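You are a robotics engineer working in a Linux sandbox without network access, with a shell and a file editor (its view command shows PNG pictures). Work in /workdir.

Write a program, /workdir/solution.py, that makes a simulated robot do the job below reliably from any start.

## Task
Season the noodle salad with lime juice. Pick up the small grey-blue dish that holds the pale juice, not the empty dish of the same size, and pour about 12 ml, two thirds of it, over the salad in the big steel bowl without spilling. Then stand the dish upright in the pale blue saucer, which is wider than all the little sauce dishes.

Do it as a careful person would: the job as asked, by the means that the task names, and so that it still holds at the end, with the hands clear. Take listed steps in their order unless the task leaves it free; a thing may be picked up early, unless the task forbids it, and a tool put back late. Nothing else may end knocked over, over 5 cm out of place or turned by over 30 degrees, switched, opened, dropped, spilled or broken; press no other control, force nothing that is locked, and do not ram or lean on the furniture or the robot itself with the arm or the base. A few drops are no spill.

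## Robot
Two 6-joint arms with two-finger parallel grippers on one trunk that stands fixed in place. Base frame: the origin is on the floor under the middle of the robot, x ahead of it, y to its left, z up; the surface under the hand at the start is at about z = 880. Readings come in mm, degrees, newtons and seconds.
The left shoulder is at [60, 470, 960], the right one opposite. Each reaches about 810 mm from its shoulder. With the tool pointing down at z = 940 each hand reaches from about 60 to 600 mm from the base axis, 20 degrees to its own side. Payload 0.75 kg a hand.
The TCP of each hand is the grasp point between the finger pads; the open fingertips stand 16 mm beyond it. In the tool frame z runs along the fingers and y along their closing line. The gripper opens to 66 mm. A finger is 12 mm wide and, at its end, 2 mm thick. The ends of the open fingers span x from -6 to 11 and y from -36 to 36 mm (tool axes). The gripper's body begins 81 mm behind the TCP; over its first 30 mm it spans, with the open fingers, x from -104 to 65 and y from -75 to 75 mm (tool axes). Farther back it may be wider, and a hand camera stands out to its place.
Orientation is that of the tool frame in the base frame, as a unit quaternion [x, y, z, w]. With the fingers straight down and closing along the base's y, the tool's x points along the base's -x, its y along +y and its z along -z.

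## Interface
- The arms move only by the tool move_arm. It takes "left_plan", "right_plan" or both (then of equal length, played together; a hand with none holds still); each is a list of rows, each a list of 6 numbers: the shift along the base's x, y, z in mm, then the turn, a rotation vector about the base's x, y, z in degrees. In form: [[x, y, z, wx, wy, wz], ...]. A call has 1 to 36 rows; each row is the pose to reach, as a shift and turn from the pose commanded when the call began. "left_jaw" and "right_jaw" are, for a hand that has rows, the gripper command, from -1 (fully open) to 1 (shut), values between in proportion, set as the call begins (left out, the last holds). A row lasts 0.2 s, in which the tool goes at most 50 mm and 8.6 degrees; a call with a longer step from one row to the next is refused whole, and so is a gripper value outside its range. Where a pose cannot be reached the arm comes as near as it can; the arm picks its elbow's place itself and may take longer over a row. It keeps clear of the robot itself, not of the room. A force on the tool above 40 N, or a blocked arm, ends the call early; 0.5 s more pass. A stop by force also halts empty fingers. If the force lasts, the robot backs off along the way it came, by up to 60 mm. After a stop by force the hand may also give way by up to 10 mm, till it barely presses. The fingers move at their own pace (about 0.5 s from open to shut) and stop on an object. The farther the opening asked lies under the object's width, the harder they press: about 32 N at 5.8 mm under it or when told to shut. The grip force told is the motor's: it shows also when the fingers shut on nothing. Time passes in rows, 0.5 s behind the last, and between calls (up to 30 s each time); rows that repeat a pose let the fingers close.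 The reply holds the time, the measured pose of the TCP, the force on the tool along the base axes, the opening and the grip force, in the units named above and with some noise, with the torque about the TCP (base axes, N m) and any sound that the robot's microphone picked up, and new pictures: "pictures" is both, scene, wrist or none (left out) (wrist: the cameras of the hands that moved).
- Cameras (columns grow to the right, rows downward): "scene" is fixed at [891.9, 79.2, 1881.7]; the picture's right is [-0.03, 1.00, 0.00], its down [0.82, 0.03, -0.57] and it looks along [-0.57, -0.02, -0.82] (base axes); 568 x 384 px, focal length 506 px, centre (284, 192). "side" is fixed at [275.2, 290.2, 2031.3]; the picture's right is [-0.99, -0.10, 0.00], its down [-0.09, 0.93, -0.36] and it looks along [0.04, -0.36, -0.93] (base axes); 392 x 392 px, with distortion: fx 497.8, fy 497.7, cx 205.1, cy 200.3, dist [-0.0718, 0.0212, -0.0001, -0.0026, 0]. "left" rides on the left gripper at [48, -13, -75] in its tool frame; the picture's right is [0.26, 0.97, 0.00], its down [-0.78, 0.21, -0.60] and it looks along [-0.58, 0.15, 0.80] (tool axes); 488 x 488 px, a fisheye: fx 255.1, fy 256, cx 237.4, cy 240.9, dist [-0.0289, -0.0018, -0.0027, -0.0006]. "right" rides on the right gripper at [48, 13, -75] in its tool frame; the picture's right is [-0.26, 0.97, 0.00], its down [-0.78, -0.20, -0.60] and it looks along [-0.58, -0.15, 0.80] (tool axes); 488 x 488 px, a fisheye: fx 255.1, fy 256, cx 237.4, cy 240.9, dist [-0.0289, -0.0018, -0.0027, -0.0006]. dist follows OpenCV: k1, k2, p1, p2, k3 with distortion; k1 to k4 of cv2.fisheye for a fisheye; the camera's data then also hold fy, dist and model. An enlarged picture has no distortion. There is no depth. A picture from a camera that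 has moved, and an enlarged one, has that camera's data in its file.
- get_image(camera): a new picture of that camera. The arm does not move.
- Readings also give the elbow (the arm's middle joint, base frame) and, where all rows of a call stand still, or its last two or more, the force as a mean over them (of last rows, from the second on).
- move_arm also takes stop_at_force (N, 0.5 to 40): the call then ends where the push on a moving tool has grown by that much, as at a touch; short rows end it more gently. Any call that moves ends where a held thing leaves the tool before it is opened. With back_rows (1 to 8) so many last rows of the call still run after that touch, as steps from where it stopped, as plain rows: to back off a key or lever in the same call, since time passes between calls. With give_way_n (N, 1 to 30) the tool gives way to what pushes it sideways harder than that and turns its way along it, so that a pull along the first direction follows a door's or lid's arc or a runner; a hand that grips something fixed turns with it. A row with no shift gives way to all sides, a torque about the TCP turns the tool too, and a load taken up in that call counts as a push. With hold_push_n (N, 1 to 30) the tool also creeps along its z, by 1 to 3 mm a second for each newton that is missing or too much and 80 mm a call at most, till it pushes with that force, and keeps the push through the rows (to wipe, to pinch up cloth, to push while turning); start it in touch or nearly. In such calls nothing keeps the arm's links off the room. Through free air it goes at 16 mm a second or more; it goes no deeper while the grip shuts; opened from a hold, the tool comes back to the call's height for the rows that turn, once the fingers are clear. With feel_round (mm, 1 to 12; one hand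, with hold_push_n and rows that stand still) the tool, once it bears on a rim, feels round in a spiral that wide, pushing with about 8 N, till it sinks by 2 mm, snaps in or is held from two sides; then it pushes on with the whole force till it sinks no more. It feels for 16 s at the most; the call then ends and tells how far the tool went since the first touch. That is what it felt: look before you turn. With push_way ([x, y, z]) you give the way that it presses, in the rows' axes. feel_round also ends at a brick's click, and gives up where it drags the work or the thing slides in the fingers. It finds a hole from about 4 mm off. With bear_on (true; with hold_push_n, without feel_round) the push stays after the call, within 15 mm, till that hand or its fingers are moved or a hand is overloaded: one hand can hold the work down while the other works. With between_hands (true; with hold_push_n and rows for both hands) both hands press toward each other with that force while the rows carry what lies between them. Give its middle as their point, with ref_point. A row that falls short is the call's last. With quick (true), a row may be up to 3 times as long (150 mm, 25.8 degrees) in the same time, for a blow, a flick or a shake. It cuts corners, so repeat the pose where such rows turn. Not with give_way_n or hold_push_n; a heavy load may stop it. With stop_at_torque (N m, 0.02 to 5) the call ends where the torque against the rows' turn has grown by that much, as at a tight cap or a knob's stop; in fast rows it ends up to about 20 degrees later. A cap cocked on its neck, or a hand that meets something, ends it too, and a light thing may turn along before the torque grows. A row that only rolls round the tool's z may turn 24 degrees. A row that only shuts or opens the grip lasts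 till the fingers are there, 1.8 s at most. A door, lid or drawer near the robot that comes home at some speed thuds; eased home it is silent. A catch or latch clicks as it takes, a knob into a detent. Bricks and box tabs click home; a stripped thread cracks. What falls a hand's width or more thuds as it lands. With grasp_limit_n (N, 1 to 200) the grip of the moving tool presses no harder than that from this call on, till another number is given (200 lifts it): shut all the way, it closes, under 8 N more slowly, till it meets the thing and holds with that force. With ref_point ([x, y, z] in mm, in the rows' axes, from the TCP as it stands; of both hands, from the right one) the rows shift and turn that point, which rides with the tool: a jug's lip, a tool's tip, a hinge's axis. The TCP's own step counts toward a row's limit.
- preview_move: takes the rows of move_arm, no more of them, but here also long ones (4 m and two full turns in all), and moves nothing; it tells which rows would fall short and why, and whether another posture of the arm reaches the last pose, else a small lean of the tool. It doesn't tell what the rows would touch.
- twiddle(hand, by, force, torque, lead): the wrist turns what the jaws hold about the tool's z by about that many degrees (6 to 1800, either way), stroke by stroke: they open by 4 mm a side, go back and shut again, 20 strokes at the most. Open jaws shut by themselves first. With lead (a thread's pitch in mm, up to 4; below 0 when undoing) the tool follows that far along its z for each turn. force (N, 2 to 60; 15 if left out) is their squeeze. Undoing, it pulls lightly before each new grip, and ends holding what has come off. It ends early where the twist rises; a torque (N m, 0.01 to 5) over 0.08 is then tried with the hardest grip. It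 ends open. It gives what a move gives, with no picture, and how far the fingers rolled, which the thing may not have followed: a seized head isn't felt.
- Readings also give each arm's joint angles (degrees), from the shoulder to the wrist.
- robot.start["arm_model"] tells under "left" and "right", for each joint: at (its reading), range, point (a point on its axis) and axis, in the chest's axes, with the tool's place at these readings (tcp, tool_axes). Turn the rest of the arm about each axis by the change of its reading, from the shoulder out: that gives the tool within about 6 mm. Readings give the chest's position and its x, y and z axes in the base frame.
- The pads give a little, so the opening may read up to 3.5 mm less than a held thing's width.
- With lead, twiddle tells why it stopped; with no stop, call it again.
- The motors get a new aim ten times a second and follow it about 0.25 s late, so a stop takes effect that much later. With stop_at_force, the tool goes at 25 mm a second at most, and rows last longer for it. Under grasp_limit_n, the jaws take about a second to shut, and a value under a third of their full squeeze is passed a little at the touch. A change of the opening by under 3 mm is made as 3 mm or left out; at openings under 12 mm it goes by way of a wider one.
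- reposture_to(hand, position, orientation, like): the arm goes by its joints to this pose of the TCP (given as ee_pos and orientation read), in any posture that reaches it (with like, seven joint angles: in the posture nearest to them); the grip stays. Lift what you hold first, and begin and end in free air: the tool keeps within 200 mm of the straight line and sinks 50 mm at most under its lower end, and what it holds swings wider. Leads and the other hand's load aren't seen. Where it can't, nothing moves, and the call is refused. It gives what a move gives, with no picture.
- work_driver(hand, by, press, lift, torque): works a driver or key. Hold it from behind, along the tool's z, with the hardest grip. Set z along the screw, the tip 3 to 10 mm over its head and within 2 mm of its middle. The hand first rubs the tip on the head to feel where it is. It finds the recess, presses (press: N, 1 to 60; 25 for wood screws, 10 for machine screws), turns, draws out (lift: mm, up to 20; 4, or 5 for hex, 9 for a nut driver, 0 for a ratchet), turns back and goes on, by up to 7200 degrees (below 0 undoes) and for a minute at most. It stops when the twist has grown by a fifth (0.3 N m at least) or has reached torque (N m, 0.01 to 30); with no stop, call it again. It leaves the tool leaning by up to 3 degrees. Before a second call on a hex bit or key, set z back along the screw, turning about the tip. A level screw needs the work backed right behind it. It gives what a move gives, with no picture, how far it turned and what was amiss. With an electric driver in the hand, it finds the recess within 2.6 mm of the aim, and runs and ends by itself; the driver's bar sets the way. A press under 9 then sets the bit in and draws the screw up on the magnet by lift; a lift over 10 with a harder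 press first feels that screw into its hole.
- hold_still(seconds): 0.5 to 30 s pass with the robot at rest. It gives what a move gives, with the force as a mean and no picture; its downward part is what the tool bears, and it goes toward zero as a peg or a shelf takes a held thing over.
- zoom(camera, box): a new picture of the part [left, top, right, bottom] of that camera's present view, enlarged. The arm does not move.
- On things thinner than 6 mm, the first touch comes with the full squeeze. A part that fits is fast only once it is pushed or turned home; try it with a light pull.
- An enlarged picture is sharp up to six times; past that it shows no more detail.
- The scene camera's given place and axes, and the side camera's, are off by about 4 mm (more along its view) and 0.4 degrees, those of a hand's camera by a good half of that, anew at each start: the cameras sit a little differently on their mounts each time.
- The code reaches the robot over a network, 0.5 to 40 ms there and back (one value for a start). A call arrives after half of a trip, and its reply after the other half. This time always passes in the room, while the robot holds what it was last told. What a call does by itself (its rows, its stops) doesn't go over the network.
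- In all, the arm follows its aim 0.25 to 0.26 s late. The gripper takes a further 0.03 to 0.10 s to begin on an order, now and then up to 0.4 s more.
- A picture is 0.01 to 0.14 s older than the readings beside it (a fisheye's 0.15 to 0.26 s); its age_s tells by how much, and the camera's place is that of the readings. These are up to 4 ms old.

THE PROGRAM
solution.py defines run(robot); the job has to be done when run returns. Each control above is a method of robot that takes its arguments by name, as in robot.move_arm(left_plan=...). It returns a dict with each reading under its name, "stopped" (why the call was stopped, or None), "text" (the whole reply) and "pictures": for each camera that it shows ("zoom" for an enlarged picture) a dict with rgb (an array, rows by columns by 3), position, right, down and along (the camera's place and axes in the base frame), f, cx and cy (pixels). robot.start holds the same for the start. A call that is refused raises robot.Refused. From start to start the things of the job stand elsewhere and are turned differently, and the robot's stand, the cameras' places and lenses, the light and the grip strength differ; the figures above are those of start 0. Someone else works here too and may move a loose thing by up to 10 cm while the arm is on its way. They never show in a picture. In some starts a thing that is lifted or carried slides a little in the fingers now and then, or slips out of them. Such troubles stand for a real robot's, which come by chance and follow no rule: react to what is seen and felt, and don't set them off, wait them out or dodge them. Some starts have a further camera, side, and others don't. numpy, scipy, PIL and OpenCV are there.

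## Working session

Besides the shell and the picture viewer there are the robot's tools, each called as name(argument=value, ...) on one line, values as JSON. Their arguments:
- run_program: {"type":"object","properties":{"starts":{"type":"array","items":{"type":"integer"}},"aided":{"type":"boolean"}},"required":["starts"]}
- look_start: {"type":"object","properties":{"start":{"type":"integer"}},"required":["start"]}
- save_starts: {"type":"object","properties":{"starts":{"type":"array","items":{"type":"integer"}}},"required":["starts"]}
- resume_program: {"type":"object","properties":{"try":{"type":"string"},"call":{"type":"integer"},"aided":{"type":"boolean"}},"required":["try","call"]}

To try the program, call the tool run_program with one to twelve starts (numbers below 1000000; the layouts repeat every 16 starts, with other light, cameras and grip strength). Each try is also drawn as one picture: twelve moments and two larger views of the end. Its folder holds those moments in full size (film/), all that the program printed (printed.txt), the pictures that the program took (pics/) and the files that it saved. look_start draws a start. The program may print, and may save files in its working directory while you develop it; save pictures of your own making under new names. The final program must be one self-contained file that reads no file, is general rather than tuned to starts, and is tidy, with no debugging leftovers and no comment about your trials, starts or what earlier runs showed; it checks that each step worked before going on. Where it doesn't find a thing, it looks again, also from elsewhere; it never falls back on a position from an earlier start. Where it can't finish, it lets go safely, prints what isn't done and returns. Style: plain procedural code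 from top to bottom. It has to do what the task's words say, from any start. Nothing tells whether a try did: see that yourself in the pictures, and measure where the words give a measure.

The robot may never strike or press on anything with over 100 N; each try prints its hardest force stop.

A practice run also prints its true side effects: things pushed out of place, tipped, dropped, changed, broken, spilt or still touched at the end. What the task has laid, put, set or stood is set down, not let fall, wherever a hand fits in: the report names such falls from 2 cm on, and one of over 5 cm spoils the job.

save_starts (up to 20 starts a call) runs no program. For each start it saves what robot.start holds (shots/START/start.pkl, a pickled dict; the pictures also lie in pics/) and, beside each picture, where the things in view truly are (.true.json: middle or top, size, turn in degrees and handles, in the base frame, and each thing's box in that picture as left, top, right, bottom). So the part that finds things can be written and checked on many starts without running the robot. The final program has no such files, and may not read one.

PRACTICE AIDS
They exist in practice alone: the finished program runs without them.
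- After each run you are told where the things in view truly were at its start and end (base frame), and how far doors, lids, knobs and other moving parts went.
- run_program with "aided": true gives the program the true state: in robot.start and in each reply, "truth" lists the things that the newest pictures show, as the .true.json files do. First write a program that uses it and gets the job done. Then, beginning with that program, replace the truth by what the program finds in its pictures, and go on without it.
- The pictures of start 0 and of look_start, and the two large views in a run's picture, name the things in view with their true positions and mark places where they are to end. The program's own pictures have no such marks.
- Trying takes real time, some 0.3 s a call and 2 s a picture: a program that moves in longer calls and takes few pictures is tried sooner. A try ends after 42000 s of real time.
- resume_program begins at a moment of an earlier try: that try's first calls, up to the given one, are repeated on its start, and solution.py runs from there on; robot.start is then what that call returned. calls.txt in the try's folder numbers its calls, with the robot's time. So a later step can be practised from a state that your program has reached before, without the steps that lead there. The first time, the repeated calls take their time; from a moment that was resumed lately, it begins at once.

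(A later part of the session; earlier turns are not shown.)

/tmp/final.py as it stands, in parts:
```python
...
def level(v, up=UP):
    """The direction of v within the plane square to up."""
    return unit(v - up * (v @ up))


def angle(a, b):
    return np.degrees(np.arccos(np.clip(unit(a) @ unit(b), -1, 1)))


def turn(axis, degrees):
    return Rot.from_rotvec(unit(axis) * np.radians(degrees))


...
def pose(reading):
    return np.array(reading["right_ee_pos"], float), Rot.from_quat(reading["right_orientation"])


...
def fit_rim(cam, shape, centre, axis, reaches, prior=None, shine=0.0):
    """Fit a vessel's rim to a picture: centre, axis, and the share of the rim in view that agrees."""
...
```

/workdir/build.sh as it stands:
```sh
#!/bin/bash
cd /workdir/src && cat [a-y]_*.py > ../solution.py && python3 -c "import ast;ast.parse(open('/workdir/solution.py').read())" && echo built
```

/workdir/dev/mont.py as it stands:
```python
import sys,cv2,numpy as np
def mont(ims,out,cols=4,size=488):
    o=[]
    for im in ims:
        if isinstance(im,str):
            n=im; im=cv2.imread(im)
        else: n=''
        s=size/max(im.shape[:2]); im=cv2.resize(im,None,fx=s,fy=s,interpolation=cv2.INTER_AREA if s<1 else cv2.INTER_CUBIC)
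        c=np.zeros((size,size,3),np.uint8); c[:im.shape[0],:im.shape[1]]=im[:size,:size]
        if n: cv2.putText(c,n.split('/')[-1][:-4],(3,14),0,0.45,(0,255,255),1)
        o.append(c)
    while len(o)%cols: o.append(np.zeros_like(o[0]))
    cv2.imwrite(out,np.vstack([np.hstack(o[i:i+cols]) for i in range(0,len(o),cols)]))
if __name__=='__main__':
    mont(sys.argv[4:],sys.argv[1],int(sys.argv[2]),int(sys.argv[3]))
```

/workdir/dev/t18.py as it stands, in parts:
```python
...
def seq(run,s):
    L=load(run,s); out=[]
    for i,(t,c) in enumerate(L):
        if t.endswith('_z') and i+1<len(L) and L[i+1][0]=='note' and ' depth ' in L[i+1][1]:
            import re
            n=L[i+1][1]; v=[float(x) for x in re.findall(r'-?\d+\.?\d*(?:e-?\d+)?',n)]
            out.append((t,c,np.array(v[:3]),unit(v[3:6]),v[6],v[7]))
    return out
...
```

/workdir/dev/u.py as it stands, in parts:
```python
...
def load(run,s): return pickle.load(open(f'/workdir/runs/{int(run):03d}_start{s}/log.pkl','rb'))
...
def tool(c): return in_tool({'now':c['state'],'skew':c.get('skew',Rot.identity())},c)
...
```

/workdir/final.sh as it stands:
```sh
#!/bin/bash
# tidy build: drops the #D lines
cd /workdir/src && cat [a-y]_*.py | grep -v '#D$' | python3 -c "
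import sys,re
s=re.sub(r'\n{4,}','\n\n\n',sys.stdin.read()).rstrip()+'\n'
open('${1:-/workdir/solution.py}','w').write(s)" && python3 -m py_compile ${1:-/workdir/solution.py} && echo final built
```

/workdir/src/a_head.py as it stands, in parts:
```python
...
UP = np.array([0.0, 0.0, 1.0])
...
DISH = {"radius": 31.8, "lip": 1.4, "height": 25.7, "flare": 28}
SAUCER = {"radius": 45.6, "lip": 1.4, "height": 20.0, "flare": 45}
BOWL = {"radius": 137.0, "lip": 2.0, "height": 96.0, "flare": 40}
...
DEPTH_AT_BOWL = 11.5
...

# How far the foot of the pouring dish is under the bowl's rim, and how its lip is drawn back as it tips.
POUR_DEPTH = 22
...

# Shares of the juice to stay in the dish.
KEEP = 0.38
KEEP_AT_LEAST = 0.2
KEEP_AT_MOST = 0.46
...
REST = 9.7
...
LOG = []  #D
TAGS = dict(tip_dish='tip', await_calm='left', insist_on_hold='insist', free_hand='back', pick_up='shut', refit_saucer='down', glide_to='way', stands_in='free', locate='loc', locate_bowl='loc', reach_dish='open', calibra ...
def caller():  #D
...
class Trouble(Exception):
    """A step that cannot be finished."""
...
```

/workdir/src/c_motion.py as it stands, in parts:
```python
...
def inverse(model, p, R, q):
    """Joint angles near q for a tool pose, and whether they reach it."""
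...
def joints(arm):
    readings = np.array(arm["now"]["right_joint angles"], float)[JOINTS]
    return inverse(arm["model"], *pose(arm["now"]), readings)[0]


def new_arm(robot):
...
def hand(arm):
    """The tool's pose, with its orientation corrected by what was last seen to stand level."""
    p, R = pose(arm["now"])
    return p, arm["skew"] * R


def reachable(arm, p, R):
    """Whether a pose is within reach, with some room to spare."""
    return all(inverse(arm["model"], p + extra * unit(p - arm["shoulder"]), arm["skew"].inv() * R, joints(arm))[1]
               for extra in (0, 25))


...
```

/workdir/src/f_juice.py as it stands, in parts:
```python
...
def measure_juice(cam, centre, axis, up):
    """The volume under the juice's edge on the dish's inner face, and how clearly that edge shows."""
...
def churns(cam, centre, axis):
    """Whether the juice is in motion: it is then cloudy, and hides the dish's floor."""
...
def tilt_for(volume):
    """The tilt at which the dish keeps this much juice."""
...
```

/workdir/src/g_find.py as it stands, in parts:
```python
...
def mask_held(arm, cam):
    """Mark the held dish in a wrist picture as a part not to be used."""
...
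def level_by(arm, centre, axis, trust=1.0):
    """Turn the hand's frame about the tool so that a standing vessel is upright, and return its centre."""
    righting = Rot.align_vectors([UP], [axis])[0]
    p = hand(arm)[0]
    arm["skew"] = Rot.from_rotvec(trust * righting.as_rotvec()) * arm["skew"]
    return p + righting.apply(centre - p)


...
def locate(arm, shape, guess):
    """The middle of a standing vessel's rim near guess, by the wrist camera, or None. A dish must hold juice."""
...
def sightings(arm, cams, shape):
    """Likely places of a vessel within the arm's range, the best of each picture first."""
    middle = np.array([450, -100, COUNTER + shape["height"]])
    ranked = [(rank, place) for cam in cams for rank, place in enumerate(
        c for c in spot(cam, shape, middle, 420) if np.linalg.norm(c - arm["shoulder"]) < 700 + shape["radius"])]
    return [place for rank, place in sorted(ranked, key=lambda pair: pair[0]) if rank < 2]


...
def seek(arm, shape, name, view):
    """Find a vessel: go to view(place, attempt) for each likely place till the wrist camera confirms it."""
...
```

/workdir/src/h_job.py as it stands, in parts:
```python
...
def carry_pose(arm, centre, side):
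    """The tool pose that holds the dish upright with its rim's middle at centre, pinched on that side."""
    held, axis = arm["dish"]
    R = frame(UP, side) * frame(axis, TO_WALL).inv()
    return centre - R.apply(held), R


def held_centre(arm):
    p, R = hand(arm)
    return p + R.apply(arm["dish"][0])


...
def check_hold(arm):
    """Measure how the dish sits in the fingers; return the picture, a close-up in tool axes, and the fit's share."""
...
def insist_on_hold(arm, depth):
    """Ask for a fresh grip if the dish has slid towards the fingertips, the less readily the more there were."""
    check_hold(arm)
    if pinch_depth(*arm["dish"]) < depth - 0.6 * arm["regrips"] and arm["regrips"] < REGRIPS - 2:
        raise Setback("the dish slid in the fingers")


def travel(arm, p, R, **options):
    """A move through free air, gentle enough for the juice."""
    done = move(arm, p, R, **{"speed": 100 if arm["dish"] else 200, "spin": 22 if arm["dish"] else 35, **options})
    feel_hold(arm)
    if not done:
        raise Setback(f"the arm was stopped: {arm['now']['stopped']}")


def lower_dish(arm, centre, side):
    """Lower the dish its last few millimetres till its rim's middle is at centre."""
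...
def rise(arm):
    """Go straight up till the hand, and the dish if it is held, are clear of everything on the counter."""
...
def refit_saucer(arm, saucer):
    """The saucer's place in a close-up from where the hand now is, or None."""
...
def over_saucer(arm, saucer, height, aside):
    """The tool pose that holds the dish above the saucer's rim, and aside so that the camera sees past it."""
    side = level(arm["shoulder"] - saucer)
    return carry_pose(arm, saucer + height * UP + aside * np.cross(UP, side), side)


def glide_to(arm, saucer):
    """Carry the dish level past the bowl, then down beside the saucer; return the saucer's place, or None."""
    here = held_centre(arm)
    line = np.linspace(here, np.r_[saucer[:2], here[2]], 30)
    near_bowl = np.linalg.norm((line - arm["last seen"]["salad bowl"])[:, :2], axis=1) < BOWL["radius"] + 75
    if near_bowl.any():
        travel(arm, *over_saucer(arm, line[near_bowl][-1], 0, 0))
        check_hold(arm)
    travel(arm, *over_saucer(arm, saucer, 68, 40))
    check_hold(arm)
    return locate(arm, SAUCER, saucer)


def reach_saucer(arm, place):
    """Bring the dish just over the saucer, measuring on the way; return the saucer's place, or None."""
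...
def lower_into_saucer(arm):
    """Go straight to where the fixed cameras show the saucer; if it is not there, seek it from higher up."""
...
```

```bash
cd /workdir; awk '/-- pouring/,/-- standing/' src_old4/h_job.py; grep -n "POUR_DEPTH\|KEEP" src_old4/a_head.py; cd dev; cat s.py u.py t24.py t23.py
```

```text
# ---------------------------------------------------------------- pouring

def pour_pose(arm, bowl, short, tilt, lift=0.0):
    """The tool pose that tips the dish low over the salad, short of the bowl's middle, and its lip in tool axes."""
    side = level(arm["shoulder"] - bowl)
    way = np.cross(UP, side)
    foot = DISH["height"] * np.cos(np.radians(tilt)) - 10 * np.sin(np.radians(tilt))
    lip = bowl + short * side - 10 * way + (foot - POUR_DEPTH + lift) * UP
    p, R = carry_pose(arm, lip - DISH["radius"] * way, side)
    tipping = turn(np.cross(UP, way), tilt)
    return lip + tipping.apply(p - lip), tipping * R, R.inv().apply(lip - p)


def shortfall(arm, bowl, stages):
    """How far short of the bowl's middle the dish must stay for the arm to reach these tilts and lifts."""
    return next((short for short in range(30, 200, 10)
                 if all(reachable(arm, *pour_pose(arm, bowl, short, *stage)[:2]) for stage in stages)), 200)


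def over_bowl(arm, bowl, attempt=0):
    return pour_pose(arm, bowl, max(shortfall(arm, bowl, [(0, 70)]), 70) + 35 * attempt, 0, 70)[:2]


def tip_dish(arm, bowl, short, tilt, lift, spin, hold):
    """Move the dish about its lip; return the bowl's new place, or None if it is not made out, and the dish's tilt."""
    p, R, lip = pour_pose(arm, bowl, short, tilt, lift)
    travel(arm, p, R, speed=40, spin=spin, point=lip, hold=hold)
    cam = mask_held(arm, check_hold(arm, "tip")[0])
    centre, axis, share = fit_rim(cam, BOWL, bowl, UP, (10, 6, 3, 2, 1.2) if lift else (6, 3, 2, 1.2))
    keep("note", f"  bowl {centre.round(1)} tilt {angle(axis, UP):.1f} q {share:.2f}")  #D
    seen, trust = None, 0.5 if tilt else 1.0
    if share > 0.3 and angle(axis, UP) < 5.5 and np.linalg.norm(centre - bowl) < 18:
        seen = bowl + trust * (level_by(arm, centre, axis, trust) - bowl)
    keep("note", f"  POUR asked {tilt:.1f} tilt {angle(hand(arm)[1].apply(arm['dish'][1]), UP):.1f}")  #D
    return seen, angle(hand(arm)[1].apply(arm["dish"][1]), UP)


def enter_bowl(arm):
    """Bring the upright dish down into the bowl; return the bowl's place and how far short of its middle the dish is."""
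    for _ in range(3):
        bowl = seek(arm, BOWL, "salad bowl", lambda place, attempt: over_bowl(arm, place, attempt))
        insist_on_hold(arm, DEPTH_AT_BOWL)
        short = shortfall(arm, bowl, [(0, 25), (13, 0), (38, 0)])
        bowl = tip_dish(arm, bowl, short, 0, 25, 6, 3)[0]
        if bowl is not None:
            return bowl, short
        rise(arm)
    raise Trouble("the bowl's rim could not be made out for the pour")


def tip_up_to(arm, bowl, short, top):
    """Tip the dish to an angle in ever smaller steps, then right it and lift it out."""
    asked = 12
    for _ in range(9):
        seen, tilt = tip_dish(arm, bowl, short, asked, 5 * (asked < 15), 6 if asked < 15 else 3.5, 3 if asked < 20 else 10)
        bowl = bowl if seen is None else seen
        if tilt > top - 1.2:
            break
        asked = min(tilt + np.clip(0.55 * (top - tilt), 3, 7), top)
    tip_dish(arm, bowl, short, 0, 20, 12, 2)
    travel(arm, *over_bowl(arm, bowl), speed=60)
    return bowl


def juice_left(arm, bowl):
    """The juice in the upright dish over the bowl, as the median of three looks."""
    locate(arm, BOWL, bowl)
    volumes = []
    for _ in range(3):
        arm["now"] = arm["robot"].hold_still(seconds=0.5)
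        volumes.append(measure_juice(check_hold(arm, "left")[1], *arm["dish"], hand(arm)[1].inv().apply(UP))[0])
    keep("note", f"  LEFT {np.round(volumes, 1)} of {arm['full']:.1f} at {angle(hand(arm)[1].apply(arm['dish'][1]), UP):.1f}")  #D
    return np.median(volumes)


def pour(arm):
    """Tip the dish to where it keeps a good third, measure what is left, and pour on if that is too much."""
    top = tilt_for(KEEP * arm["full"])
    for more in (0, 2, 4):
        bowl = tip_up_to(arm, *enter_bowl(arm), top + more)
        if juice_left(arm, bowl) < KEEP_AT_MOST * arm["full"]:
            break
    else:
        print("Not done: less than two thirds of the juice seem to be poured.")
    arm["poured"] = True


# ---------------------------------------------------------------- standing the dish in the saucer
39:POUR_DEPTH = 27
41:KEEP = 0.38
42:KEEP_AT_MOST = 0.46
from u import *
import re,os
def summary(run,s):
    L=load(run,s); notes=[c for t,c in L if t=='note']
    pr=open(f'/workdir/runs/{int(run):03d}_start{s}/printed.txt').read().strip()
    print(f'== {run}/{s}',pr[-200:])
    dep=[(n.split()[0][:2],re.search(r'depth (\S+)',n)[1],re.search(r' q (\S+)',n)[1]) for n in notes if ' depth ' in n]
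    out=[];last=None
    for a,b,c in dep:
        if a!=last or abs(float(b)-lb)>1.8 or float(c)<.5: out.append(f'{a if a!=last else ""}{float(b):.0f}'+(f'(q{c})' if float(c)<.5 else '')); lb=float(b)
        last=a
    print('  depth',' '.join(out))
    tr=[thing(c,'lime')['tilt'] if thing(c,'lime') else '?' for t,c in L if t=='tip' and c.get('truth')]
    po=[re.findall(r'-?[\d.]+',n) for n in notes if 'POUR' in n]
    bq=[float(re.search(r' q (\S+)',n)[1]) for n in notes if n.startswith('  bowl')]
    if po: print('  tilt',' '.join(f'{float(p[1]):.0f}{"/%s"%tr[i] if tr else ""}' for i,p in enumerate(po)),'| minq',min(bq),'| locs',sum(t=='loc' for t,c in L))
    print('  ',' | '.join(re.sub(r'\s+',' ',n.strip()) for n in notes if n.startswith(('  END','  !','  LEFT'))))
    if '-v' in sys.argv: print('  ',' | '.join(re.sub(r'\s+',' ',n.strip()) for n in notes if n.startswith(('  open','  refit','  down ','calib')) and 'depth' not in n))
if __name__=='__main__':
    run=sys.argv[1]
    for s in [a for a in sys.argv[2:] if a!='-v'] or sorted(int(d.split('start')[1]) for d in glob.glob(f'/workdir/runs/{int(run):03d}_start*')): summary(run,s)
import sys,pickle,glob; sys.path.insert(0,'/workdir/dev')
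from mont import mont
import numpy as np
for f in sorted(glob.glob('/workdir/src/[a-y]_*.py')): exec(open(f).read())
np.set_printoptions(suppress=True,linewidth=200,precision=2)
def load(run,s): return pickle.load(open(f'/workdir/runs/{int(run):03d}_start{s}/log.pkl','rb'))
def thing(r, name):
    t = r['truth']
    if t is None: return None
    if isinstance(t, dict): t = t.get('things', t)
    for a in t:
        if name in a['name']: return a
def tool(c): return in_tool({'now':c['state'],'skew':c.get('skew',Rot.identity())},c)
def bgr(c): return np.ascontiguousarray(c['rgb'][...,::-1])
def lab(im,t):
    im=im.copy(); cv2.putText(im,t,(4,22),0,.8,(255,0,255),2); return im
if __name__=='__main__':
    for t,c in load(sys.argv[1],sys.argv[2]):
        if t=='note': print(c)
        elif isinstance(c,dict) and c.get('name')=='right' and not t.endswith('_z') and c.get('truth'):
            d=thing(c,'lime')
            if d: print('     truth',t,d['centre'],d['tilt'],d['foot_top_z'])
from t18 import *
import re
def edge_x(cam,C,n):
    # trailing edge of the pool along the dish's floor, mm from the middle towards the lip
    side=level(TO_WALL,n); way=np.cross(n,side)
    xs=np.arange(-24,20,.25); out=[]
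    for y in (-8,-4,0,4,8):
        r=np.hypot(xs,y); P=C+np.outer(xs,way)+y*side-np.outer(np.interp(r,INSIDE_RADIUS,INSIDE_DEPTH),n)
        uv=project(cam,P); g=sample(tints(cam)['green'],uv); ok=sample(tints(cam)['dark'],uv)<.1
        g=g[ok]; x=xs[ok]
        if len(x)<40: continue
        t=(np.percentile(g,5)+np.percentile(g,97))/2; b=(g>t).astype(float)
        cost=np.cumsum(b)+(np.cumsum((1-b)[::-1])[::-1]); out.append(x[cost.argmin()])
    return np.median(out) if out else np.nan
if __name__=='__main__':
  rows=[]
  for run in (15,16,17,18,19,20,21):
    for d in sorted(glob.glob(f'/workdir/runs/{run:03d}_start*')):
        s=int(d.split('start')[1]); L=load(run,s); S=seq(run,s)
        if (run,s)==(20,82): continue
        li=[i for i,x in enumerate(S) if x[0]=='left_z']
        if not li: continue
        T=[x for x in S[:li[0]] if x[0]=='tip_z']
        def tl(x):
            c=x[1]; R=c['skew']*pose(c['state'])[1]; return angle(R.apply(x[3]),UP)
        t,c,C,n,q,dep=max(T,key=tl); cam=tool(c); up=(c['skew']*pose(c['state'])[1]).inv().apply(UP)
        Ls=[S[i] for i in li]; ch=[churns(tool(x[1]),x[2],x[3]) for x in Ls]
        lf=[n_ for tt,n_ in L if tt=='note' and 'LEFT' in n_][0]; v=[float(a) for a in re.findall(r'[\d.]+',lf)[:3]]
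        rows.append((edge_x(cam,C,n),run,s,tl((t,c,C,n)),measure_juice(cam,C,n,up)[0],np.median(v),sum(ch),len(ch),c['state']['right_grip_force'],dep,tl(Ls[0])))
  pickle.dump(rows,open('t24.pkl','wb'))
  for r in sorted(rows): print('edge %.1f %d/%d tilt %.1f tv %.1f left %.1f ch %d/%d F %.0f d %.0f up %.1f'%r)
from t18 import *
run=sys.argv[1];o=[]
for s in sys.argv[2:]:
    S=seq(run,s); k=[x for x in S if x[0]=='tip_z'][-4:]+[x for x in S if x[0]=='left_z'][:3]
    for t,c,C,n,q,d in k: o.append(lab(bgr(c),f"{s} {t[:4]} {c['state']['time_s']}"))
mont(o,'m.png',7,225)
```

```bash
cd /workdir/dev; python3 u.py 21 102 | grep -n "LEFT" ; python3 u.py 21 102 | awk '/LEFT/{f=1} f{print; n++} n>14{exit}' | cut -c1-200; python3 - <<'E'
from u import *
L=load(21,102)
i=[k for k,(t,c) in enumerate(L) if t=='note' and 'LEFT' in c][0]
print([t for t,c in L[i-3:i+8]])
st=L[0][1]
print(st['arm_model']['right']['range'])
for t,c in L[i-3:i+4]:
    if isinstance(c,dict) and 'state' in c: print(t,c.get('name'),c['state']['right_joint angles'],c['state']['right_ee_pos'])
E
cat ../runs/021_start102/printed.txt; ls ../runs/021_start102
```

```text
69:  LEFT [8.6 8.6 8.6] of 21.1 at 0.5
  LEFT [8.6 8.6 8.6] of 21.1 at 0.5
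  ! a pose is out of the arm's reach
t 92.1 move [ 323.6 -362.6 1029.2] err [ 0.3 -1.2  6.7  1.2 -1.5  0.1] F [-2.6, 1.4, 2.4] w 2.6 
  back C [ 2.8 27.1 15. ] n [-0.023  0.444 -0.896] q 0.94 depth 15.1 w 2.6
t 95.5 move [ 322.8 -364.1  942.4] err [-0.5  0.8  0.3  0.3 -0.1 -0.1] F [1.3, -2.4, 5.6] w 2.6 
  back C [ 2.5 27.2 15.3] n [-0.031  0.442 -0.897] q 0.96 depth 14.7 w 2.6
t 98.0 move [ 322.4 -364.3  921.7] err [-0.5  0.2  0.5  0.4  0.2  0.3] F [0.3, 0.7, 6.8] w 2.5 
  back C [ 2.9 27.1 15.2] n [-0.031  0.441 -0.897] q 0.94 depth 14.8 w 2.5
t 100.4 move [ 322.8 -364.1  913.7] err [ 0.9 -0.3 -0.1 -0.2 -0.1 -0.1] F [1.2, -1.4, 6.9] w 2.5 
  down 6 at [ 0.9 -0.3  5.8]
t 101.9 move [ 322.8 -364.1  910.7] err [-0.2 -0.3 -0.1 -0.1  0.1  0.2] F [-1.1, -1.1, 6.2] w 2.5 
  down 3 at [-0.3 -0.3  2.8]
t 103.5 move [ 322.8 -364.1  907.7] err [ 0.5  0.1 -0.2 -0.  -0.4 -0.5] F [0.6, -2.3, 8.4] w 2.5 
  down 0 at [ 0.8  0.1 -0.2]
t 105.4 jaws 13 {'grasp_limit_n': 5} w 12.5 f 0.1 p [323.1, -364.0, 907.0] 
['left_z', 'note', 'note', 'note', 'end_bowl', 'end_bowl', 'note', 'trace', 'note', 'back', 'back_z']
[[-175.0, 175.0], [-104.0, 70.0], [0.0, 0.0], [2.0, 178.0], [-175.0, 175.0], [-105.0, 126.0], [-175.0, 175.0]]
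left_z right [58.7, 9.2, 0.0, 83.9, 1.6, 63.9, 90.4] [307.3, -53.5, 1046.6]
end_bowl scene [58.7, 9.2, 0.0, 83.9, 1.6, 63.9, 90.4] [307.3, -53.5, 1046.6]
end_bowl side [58.7, 9.2, 0.0, 83.9, 1.6, 63.9, 90.4] [307.3, -53.5, 1046.6]
Poured 59% of the juice over the salad.
The dish stands in the saucer.
calls.txt
film
film.png
log.pkl
pics
printed.txt
solution.pyException ignored on flushing sys.stdout:
BrokenPipeError: [Errno 32] Broken pipe
```

```bash
cd /workdir/dev; python3 - <<'E'
from u import *
def keep(a,b): return b
L=load(21,102)
i=[k for k,(t,c) in enumerate(L) if t=='note' and 'LEFT' in c][0]
class Rb: start=L[0][1]
arm=new_arm(Rb)
c=L[i-3][1]; arm['now']=c['state']; arm['skew']=c['skew']; arm['dish']=c['dish']
cams=[L[i+1][1],L[i+2][1]]
S=sightings(arm,cams,SAUCER); print(S)
print([n for t,n in L if t=='note' and ('fine' in n or 'coarse' in n)][-6:])
print([n for t,n in L if t=='note' and 'bowl' in n][:2])
saucer=S[0]; bowl=np.array([360,20,976.])
here=held_centre(arm); print(here)
line = np.linspace(here, np.r_[saucer[:2], here[2]], 30)
nb=np.linalg.norm((line - bowl)[:, :2], axis=1) < BOWL["radius"] + 75
print(nb)
p,R=over_saucer(arm,line[nb][-1],0,0); print(p,inverse(arm['model'],p,arm['skew'].inv()*R,joints(arm)))
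p,R=over_saucer(arm,saucer,68,40); print(p,inverse(arm['model'],p,arm['skew'].inv()*R,joints(arm)))
E
```

```text
[array([391.95, 166.85, 900.  ]), array([ 551.55, -277.75,  900.  ]), array([240.9, -52.6, 900. ])]
['  coarse [ 322.1 -333.9  905.4] tilt 0.4 q 0.98', '  fine [ 323.  -333.9  906.1] tilt 0.4 q 0.95', '  coarse [ 323.2 -333.9  905.8] tilt 0.1 q 1.00', '  fine [ 323.7 -333.7  906. ] tilt 0.1 q 1.00', '  coarse [ 556.1 -272.2  898.2] tilt 1.1 q 1.00', '  fine [ 556.8 -272.6  897.5] tilt 1.3 q 0.99']
['  bowl [365.7  15.4 975.1] tilt 1.5 q 0.45', '  bowl [363.1  18.4 977.2] tilt 0.5 q 0.48']
[ 320.13  -26.88 1048.32]
[ True  True  True  True  True  True  True  True  True  True  True  True  True  True  True  True  True  True  True  True  True  True  True  True  True  True  True  True  True  True]
[ 381.08  139.39 1046.37] (array([61.67, 48.76, 23.97,  1.87, 75.05, 89.85]), np.False_)
[416.55 120.9  966.05] (array([57.93, 55.32, 24.39,  3.45, 71.15, 85.84]), np.False_)
```

```bash
cd /workdir; cp -r src src_old6; awk '/-- standing/,/-- the job/' src_old4/h_job.py; cat dev/t18.py
```

```text
# ---------------------------------------------------------------- standing the dish in the saucer

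def refit_saucer(arm, saucer):
    """The saucer's place in a close-up from where the hand now is, or None."""
    near = close_up(arm, check_hold(arm, "down")[0], saucer, 62, "saucer_z")
    centre, _, share = fit_rim(mask_held(arm, near), SAUCER, saucer, UP, (5, 3, 1.5, 0.8),
                               lambda c, n: np.r_[n[:2] / 0.01, (c - saucer) / [10, 10, 2]])
    keep("note", f"  refit {(centre - saucer).round(1)} q {share:.2f}")  #D
    return centre if share > 0.5 and np.linalg.norm(centre - saucer) < 9 else None


def reach_saucer(arm):
    """Bring the dish just over the saucer, measuring on the way; return the saucer's place, or None if it is not there."""
    def over(place, height, aside):
        side = level(arm["shoulder"] - place)
        return carry_pose(arm, place + height * UP + aside * np.cross(UP, side), side)

    saucer = seek(arm, SAUCER, "saucer", lambda place, attempt: over(place, 135, 60 + 30 * attempt))
    check_hold(arm, "presaucer")
    travel(arm, *over(saucer, 65, 40), speed=70)
    check_hold(arm, "presaucer")
    saucer = locate(arm, SAUCER, saucer)
    for gap in (28, 14):
        if saucer is not None:
            arm["last seen"]["saucer"] = saucer
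            travel(arm, *over(saucer, REST + gap, 0), speed=1.2 * gap)
            saucer = refit_saucer(arm, saucer)
    return saucer


def stands_in(arm, saucer):
    """Whether the dish is seen upright in the saucer."""
    near = close_up(arm, look(arm, tag="free"), saucer, 62, "free_z")
    if near is None:
        return False
    saucer, up, _ = fit_rim(near, SAUCER, saucer, UP, (8, 5, 3, 1.5, 0.8))
    centre, axis, share = fit_rim(near, DISH, saucer + REST * up, up, (5, 3, 1.5, 0.8), shine=0.4)
    keep("note", f"  END {(centre - saucer).round(1)} tilt {angle(axis, up):.1f} q {share:.2f} juice {np.round(measure_juice(near, centre, axis, up), 3).tolist()} of {arm['full']:.1f}")  #D
    return share > 0.45 and angle(axis, up) < 10 and np.linalg.norm(centre - saucer - REST * up) < 10


def lower_into_saucer(arm):
    for _ in range(3):
        saucer = reach_saucer(arm)
        if saucer is not None:
            side = level(arm["shoulder"] - saucer)
            return lower_dish(arm, saucer + REST * UP - 1.5 * side, side)
        rise(arm)
    raise Trouble("the saucer could not be made out under the dish")


def stand_in_saucer(arm):
    """Set the dish down in the saucer and look whether it stands there, also if it left the fingers early."""
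    try:
        lower_into_saucer(arm)
    except Setback:
        if arm["dish"] or "saucer" not in arm["last seen"]:
            raise
    let_go(arm)
    saucer = arm["last seen"]["saucer"]
    arm["last seen"]["dish of lime juice"] = saucer + REST * UP
    stands = stands_in(arm, saucer)
    rise(arm)
    if not (stands | stands_in(arm, saucer)):
        raise Setback("the dish is not seen upright in the saucer")


# ---------------------------------------------------------------- the job
from u import *
def seq(run,s):
    L=load(run,s); out=[]
    for i,(t,c) in enumerate(L):
        if t.endswith('_z') and i+1<len(L) and L[i+1][0]=='note' and ' depth ' in L[i+1][1]:
            import re
            n=L[i+1][1]; v=[float(x) for x in re.findall(r'-?\d+\.?\d*(?:e-?\d+)?',n)]
            out.append((t,c,np.array(v[:3]),unit(v[3:6]),v[6],v[7]))
    return out
def draw(c,C,n,txt):
    im=bgr(c).copy()
    for u_,v_ in project(tool(c),C+33.2*spokes(n)): cv2.circle(im,(int(u_),int(v_)),2,(0,0,255),-1)
    return lab(im,txt)
if __name__=='__main__':
    o=[]
    for a in sys.argv[1:]:
        run,s,*ix=a.split('/'); S=seq(run,s)
        for i in ix:
            t,c,C,n,q,d=S[int(i)]; o.append(draw(c,C,n,f'{s} {t} q{q} d{d} w{c["state"]["right_grip_width"]}'))
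    mont(o,'m.png',4,390)
```

```bash
cd /workdir/dev; python3 - <<'E'
from t18 import *
import re
# tipped estimate at every step, per try
for run in (15,16,17,21):
    for d in sorted(glob.glob(f'/workdir/runs/{run:03d}_start*')):
        s=int(d.split('start')[1]); L=load(run,s); S=seq(run,s)
        li=[i for i,x in enumerate(S) if x[0]=='left_z']
        if not li: continue
        T=[x for x in S[:li[0]] if x[0]=='tip_z']; o=[]
        for t,c,C,n,q,dep in T:
            R=c['skew']*pose(c['state'])[1]; tl=angle(R.apply(n),UP)
            if tl<17: continue
            v,k=measure_juice(tool(c),C,n,R.inv().apply(UP)); o.append(f'{tl:.0f}:{v:.1f}'+('' if k>.09 else '?'))
        lf=[n_ for tt,n_ in L if tt=='note' and 'LEFT' in n_][0]; v=[float(a) for a in re.findall(r'[\d.]+',lf)[:4]]
        print(run,s,' '.join(o),'| left',np.median(v[:3]),'of',v[3])
E
```

```text
15 20 19:18.9? 25:7.8 30:6.6 33:4.8 | left 7.7 of 21.3
15 21 19:12.6? 26:7.6 30:4.8 33:4.4 | left 8.2 of 21.3
15 23 18:17.3? 25:9.7 30:5.8 34:4.5 | left 8.1 of 20.9
15 24 18:17.7? 24:11.1 31:9.2 33:6.6 | left 11.0 of 21.3
15 25 18:17.9? 24:7.9 30:5.7 33:4.8 | left 7.9 of 21.3
15 26 19:17.6? 25:9.4 30:5.9 33:5.2 | left 8.2 of 21.3
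15 29 19:18.8? 24:8.2 29:6.1 33:4.5 34:4.0 | left 6.0 of 21.1
15 30 18:18.9? 25:10.5 30:6.1 32:4.9 | left 8.6 of 21.3
15 31 18:18.2? 26:9.2 30:5.9 34:5.6 | left 8.6 of 21.1
15 35 19:13.9? 26:9.6 30:6.7 33:5.7 | left 9.4 of 21.3
15 44 18:12.7? 25:8.5 30:6.3 33:4.8 | left 7.1 of 21.3
16 11 19:17.5? 26:8.4 30:6.0 33:4.5 | left 8.0 of 21.3
16 17 18:12.3? 25:8.0 29:5.6 33:5.1 | left 7.9 of 21.3
16 27 19:18.1? 26:8.7 29:5.1 33:4.6 | left 7.5 of 21.3
16 29 19:18.2 25:8.9 30:5.7 33:4.6 | left 7.9 of 20.9
16 33 19:12.7? 26:7.5 28:5.2 33:5.2 | left 9.1 of 21.3
16 35 19:18.3? 26:10.3 30:6.1 33:5.9 | left 6.8 of 21.3
16 45 18:16.9? 25:9.2 29:7.0 32:5.3 34:4.9 | left 7.4 of 21.3
16 51 19:18.6? 25:10.4 30:6.7 33:5.3 | left 9.0 of 21.3
17 52 20:12.6? 27:7.7 31:5.2 34:4.1 | left 7.4 of 21.3
17 54 18:17.1? 25:9.5 30:7.1 33:5.7 | left 9.9 of 21.1
17 56 19:18.9? 25:8.7 29:5.8 33:4.4 34:4.3 | left 7.5 of 21.5
17 58 18:18.8? 25:8.1 30:5.6 33:5.0 | left 7.9 of 20.9
17 60 18:18.3? 26:9.1 30:6.5 33:5.4 | left 7.9 of 21.3
17 62 19:18.0? 26:8.1 30:6.8 33:5.3 | left 9.0 of 21.3
21 100 19:11.3? 22:9.0 26:6.7 30:5.5 32:3.6 | left 0.7 of 21.1
21 101 19:12.8? 23:11.1 27:7.0 31:6.2 34:4.7 | left 4.7 of 21.3
21 102 19:18.9? 22:12.3 27:9.3 30:6.4 34:5.1 | left 8.6 of 21.1
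21 103 19:18.3? 23:12.5 27:7.7 30:6.5 34:4.5 | left 7.8 of 20.9
21 104 19:12.3? 23:8.8 27:5.8 32:4.2 33:3.9 | left 7.4 of 20.9
21 105 19:18.8? 23:12.6 27:9.1 30:6.9 34:5.0 | left 6.5 of 21.3
21 106 19:9.7 23:8.8 25:4.8 29:3.7 32:2.9 34:2.4 | left 0.2 of 21.1
21 107 19:12.8? 23:9.4 27:2.0 32:2.7 33:2.5 | left 0.0 of 21.3
21 108 19:17.3? 23:13.1 27:8.9 30:6.2 34:5.0 | left 8.3 of 21.5
21 109 19:17.0? 21:14.9? 25:10.8 28:7.4 31:5.3 34:4.6 | left 7.5 of 21.1
21 113 19:17.7? 23:12.0 27:8.4 30:6.3 34:4.9 | left 7.6 of 21.3
21 114 19:12.6? 23:11.4 26:7.3 30:5.5 34:4.7 | left 7.8 of 21.3
```

```bash
cd /workdir/dev; python3 - <<'E'
from u import *
import re
for run in (15,16,17,18,19,21):
    o=[]
    for d in sorted(glob.glob(f'/workdir/runs/{run:03d}_start*')):
        s=int(d.split('start')[1]); N=[c for t,c in load(run,s) if t=='note']
        lf=[n for n in N if 'LEFT' in n]; en=[n for n in N if ' END ' in n]
        if not lf or not en: continue
        v=[float(a) for a in re.findall(r'[\d.]+',lf[-1])]
        e=[float(re.search(r'juice \[([\d.]+)',n)[1]) for n in en]
        o.append(f"{s}:{np.median(v[:3]):.1f}{'*'*(len(lf)-1)}@{v[-1]:.0f}/"+','.join(f'{x:.1f}' for x in e))
    print(run,' '.join(o))
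E
```

```text
15 20:7.7@1/7.2,7.0 21:8.2@2/7.8,7.4 23:8.1@1/7.6,7.1 24:7.7*@0/7.0,6.5 25:7.9@1/7.8,7.4 26:8.2@1/8.1,7.8 29:6.0@1/0.0,0.0 30:8.6@1/7.9,7.2 31:8.6@0/8.6,7.9 44:7.1@1/7.3,6.9
16 11:8.0@1/7.5,7.6 17:7.9@2/7.6,7.1 27:7.5@2/7.4,7.1 29:7.9@1/7.3,7.2 33:9.1@1/7.4,7.2 35:6.8@1/8.3,7.2 45:7.4@0/7.1,7.1 51:9.0@0/8.4,7.9
17 52:7.4@1/6.9,6.9 54:6.7*@1/6.3,5.9 56:7.5@1/7.1,6.7 58:7.9@1/7.7,7.5 60:7.9@1/7.5,7.5 62:9.0@1/8.2,8.2
18 64:8.3@1/7.8,7.3 66:8.5@1/8.6,8.1 68:9.7@2/9.8,8.9 70:9.1@1/7.7,7.5 72:4.2@3/6.7,6.6 74:7.8@2/7.2,7.0 76:8.1@1/7.4,7.0
19 81:6.7@1/7.6,7.2 82:6.7@1/7.0,6.7 83:8.1@1/9.5,9.2 87:7.7@1/6.7,6.6 91:0.0@1/3.2,2.3 92:6.5@0/8.0,7.2
21 100:0.7@0/2.6,3.4 101:4.7@1/6.8,6.4 102:8.6@0/7.8,7.4 103:7.8@1/7.3,6.9 104:7.4@1/0.9,1.0 105:6.5@0/7.4,7.1 106:0.2@1/0.0,0.0 107:0.0@0/0.4,0.8 108:8.3@1/8.3,7.5 109:7.5@1/6.8,6.2 113:7.6@2/7.6,7.3 114:7.8@1/6.5,6.2
```

```bash
cd /workdir; python3 - <<'E'
import re
h=open('src/h_job.py').read()
a=h.index('# ---------------------------------------------------------------- pouring')
b=h.index('# ---------------------------------------------------------------- standing')
h=h[:a]+'''# ---------------------------------------------------------------- pouring

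def pour_pose(arm, bowl, short, tilt, lift):
    """The tool pose that tips the dish low over the salad, short of the bowl's middle, and its lip in tool axes."""
    side = level(arm["shoulder"] - bowl)
    way = np.cross(UP, side)
    foot = DISH["height"] * np.cos(np.radians(tilt)) - 10 * np.sin(np.radians(tilt))
    lip = bowl + short * side - 10 * way + (foot - POUR_DEPTH + lift) * UP
    p, R = carry_pose(arm, lip - DISH["radius"] * way, side)
    tipping = turn(np.cross(UP, way), tilt)
    return lip + tipping.apply(p - lip), tipping * R, R.inv().apply(lip - p)


def shortfall(arm, bowl, stages):
    """How far short of the bowl's middle the dish must stay for the arm to reach these tilts and lifts."""
    return next((short for short in range(30, 200, 10)
                 if all(reachable(arm, *pour_pose(arm, bowl, short, *stage)[:2]) for stage in stages)), 200)


def over_bowl(arm, bowl, attempt=0):
    """The tool pose that holds the dish upright above the bowl's rim, farther back at each attempt."""
    return pour_pose(arm, bowl, max(shortfall(arm, bowl, [(0, 70)]), 70) + 35 * attempt, 0, 70)[:2]


def tip_dish(arm, bowl, short, tilt, lift, spin, hold):
    """Tip the dish about its lip; return the bowl's new place (None if it is not made out) and a close-up."""
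    p, R, lip = pour_pose(arm, bowl, short, tilt, lift)
    travel(arm, p, R, speed=40, spin=spin, point=lip, hold=hold)
    cam, near, _ = check_hold(arm)
    reaches = (10, 6, 3, 2, 1.2) if lift else (6, 3, 2, 1.2)
    centre, axis, share = fit_rim(mask_held(arm, cam), BOWL, bowl, UP, reaches)
    keep("note", f"  bowl {centre.round(1)} tilt {angle(axis, UP):.1f} q {share:.2f}")  #D
    if share < 0.3 or angle(axis, UP) > 5.5 or np.linalg.norm(centre - bowl) > 18:
        return None, near
    trust = 0.5 if tilt else 1.0
    return bowl + trust * (level_by(arm, centre, axis, trust) - bowl), near


def enter_bowl(arm):
    """Lower the upright dish into the bowl; return the bowl's place and how far short of its middle the dish is."""
    for _ in range(3):
        bowl = seek(arm, BOWL, "salad bowl", lambda place, attempt: over_bowl(arm, place, attempt))
        insist_on_hold(arm, DEPTH_AT_BOWL)
        short = shortfall(arm, bowl, [(0, 25), (13, 0), (38, 0)])
        if short > 75:
            raise Trouble("the salad is out of the arm's reach")
        bowl = tip_dish(arm, bowl, short, 0, 25, 6, 3)[0]
        if bowl is not None:
            return bowl, short
        rise(arm)
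    raise Trouble("the bowl's rim could not be made out for the pour")


def tip_up_to(arm, bowl, short, top, enough):
    """Tip the dish in ever smaller steps, to an angle or till the share of juice seen in it is down to enough.

    Then right it and lift it out; return the tilt it came to and that share.
    """
    asked, lift, spin = 12, 5, 6
    for _ in range(9):
        seen, near = tip_dish(arm, bowl, short, asked, lift, spin, 3 if asked < 20 else 10)
        bowl = bowl if seen is None else seen
        up = hand(arm)[1].inv().apply(UP)
        tilt, (volume, contrast) = angle(arm["dish"][1], up), measure_juice(near, *arm["dish"], up)
        left = volume / (TIPPED_READING * arm["full"]) if tilt > 21 and contrast > 0.09 else 1.0
        keep("note", f"  POUR asked {asked:.1f} tilt {tilt:.1f} tv {volume:.1f} k {contrast:.2f} left {left:.2f}")  #D
        if tilt > top - 1.2 or left < enough:
            break
        to_go = min(top - tilt, (left - enough) / SHARE_PER_DEGREE + 2)
        asked, lift, spin = min(tilt + np.clip(0.55 * to_go, 3, 7), top), 0, 3.5
    tip_dish(arm, bowl, short, 0, 20, 12, 2)
    travel(arm, *over_bowl(arm, bowl), speed=60)
    return tilt, left


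def share_left(arm):
    """The share of the juice in the upright dish, as the median of three looks; None if it does not come to rest."""
    volumes = []
    for _ in range(7):
        arm["now"] = arm["robot"].hold_still(seconds=0.7)
        near = check_hold(arm)[1]
        if not churns(near, *arm["dish"]):
            volumes.append(measure_juice(near, *arm["dish"], hand(arm)[1].inv().apply(UP))[0])
        if len(volumes) == 3:
            break
    keep("note", f"  LEFT {np.round(volumes, 1)} of {arm['full']:.1f} at {angle(hand(arm)[1].apply(arm['dish'][1]), UP):.1f} looks {_ + 1}")  #D
    return np.median(volumes) / arm["full"] if volumes else None


def pour(arm):
    """Tip the dish to where it keeps a good third, measure what is left, and pour on if that is too much."""
    top = tilt_for(KEEP * arm["full"])
    for enough in (KEEP, KEEP - 0.04, KEEP - 0.08):
        tilt, tipped = tip_up_to(arm, *enter_bowl(arm), top, enough)
        left = share_left(arm)
        left = min(tipped, KEEP) if left is None else left
        if left < KEEP_AT_MOST:
            break
        top = min(tilt + max(0.85 * (left - KEEP) / SHARE_PER_DEGREE, 2.2), top + 4)
    arm["poured"] = True
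    if KEEP_AT_LEAST < left < KEEP_AT_MOST:
        print(f"Poured about {1 - left:.0%} of the juice over the salad.")
    else:
        print(f"Not done as asked: {1 - left:.0%} of the juice seem to be poured, not two thirds.")


'''+h[b:]
a=h.index('def glide_to'); b=h.index('def stands_in')
h=h[:a]+'''def reach_saucer(arm):
    """Bring the dish just over the saucer, measuring on the way; return the saucer's place, or None if it is gone."""
    saucer = seek(arm, SAUCER, "saucer", lambda place, attempt: over_saucer(arm, place, 135, 60 + 30 * attempt))
    check_hold(arm)
    travel(arm, *over_saucer(arm, saucer, 65, 40), speed=70)
    check_hold(arm)
    saucer = locate(arm, SAUCER, saucer)
    for gap in (28, 14):
        if saucer is not None:
            arm["last seen"]["saucer"] = saucer
            travel(arm, *over_saucer(arm, saucer, REST + gap, 0), speed=1.2 * gap)
            saucer = refit_saucer(arm, saucer)
    return saucer


'''+h[b:]
a=h.index('def lower_into_saucer'); b=h.index('def stand_in_saucer')
h=h[:a]+'''def lower_into_saucer(arm):
    for _ in range(3):
        saucer = reach_saucer(arm)
        if saucer is not None:
            side = level(arm["shoulder"] - saucer)
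            lower_dish(arm, saucer + REST * UP - 1.5 * side, side)
            return
        rise(arm)
    raise Trouble("the saucer could not be made out under the dish")


'''+h[b:]
open('src/h_job.py','w').write(h)
s=open('src/a_head.py').read()
a=s.index("# How far the foot of the pouring"); b=s.index("# Shares of the juice")
s=s[:a]+'''# How far the foot of the pouring dish is under the bowl's rim, and how high the juice stands over its lip.
POUR_DEPTH = 27
MENISCUS = 1.6

# The share of the juice that runs out for each degree of tilt, and the part of its volume a tipped pool reads as.
SHARE_PER_DEGREE = 0.034
TIPPED_READING = 0.6

'''+s[b:]
s=s.replace("KEEP_AT_MOST = 0.46","KEEP_AT_MOST = 0.45").replace("await_calm='left'","share_left='left'").replace("glide_to='way'","reach_saucer='way'")
open('src/a_head.py','w').write(s)
E
./build.sh; ./final.sh /tmp/f.py; awk 'length>120' /tmp/f.py; grep -n "SWEEP\|glide\|await_calm\|look_round" /tmp/f.py; ls dev | tr '\n' ' '
```

```text
built
final built
554:def look_round(arm):
564:            places = sightings(arm, look_round(arm), shape) + [np.r_[lookout, COUNTER + shape["height"]]]
bowlfits.pkl cal.py e1.py e2.py e2f.py e3.py e4.py e5.py e6.py fit.py g.py geo.py geo_body.py kin.py lib0.py m.png m_left0.png m_left1.png m_right0.png m_right1.png m_scene0.png m_scene1.png m_side0.png m_side1.png mont.py motion.py p.png s.py salad.pkl salad2.pkl summ.py t1.py t10.py t11.py t12.py t13.py t14.py t15.py t16.py t17.py t18.py t19.py t2.py t20.py t21.pkl t21.py t22.py t23.py t24.pkl t24.py t25.py t26.py t3.py t4.py t5.py t6.py t7.py t8.py t9.py u.py v1.py v10.py v11.py v12.py v13.py v2.py v3.py v4.py v5.py v6.py v7.py v8.py v9.py w1.py w10.py w11.py w12.py w2.py w3.py w4.py w5.py w6.py w7.py w8.py w9.py x1.py x10.py x11.py x2.py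 x3.py x4.py x5.py x6.py x7.py x8.py x9.py y1.py y2.py y3.py y4.py 
```

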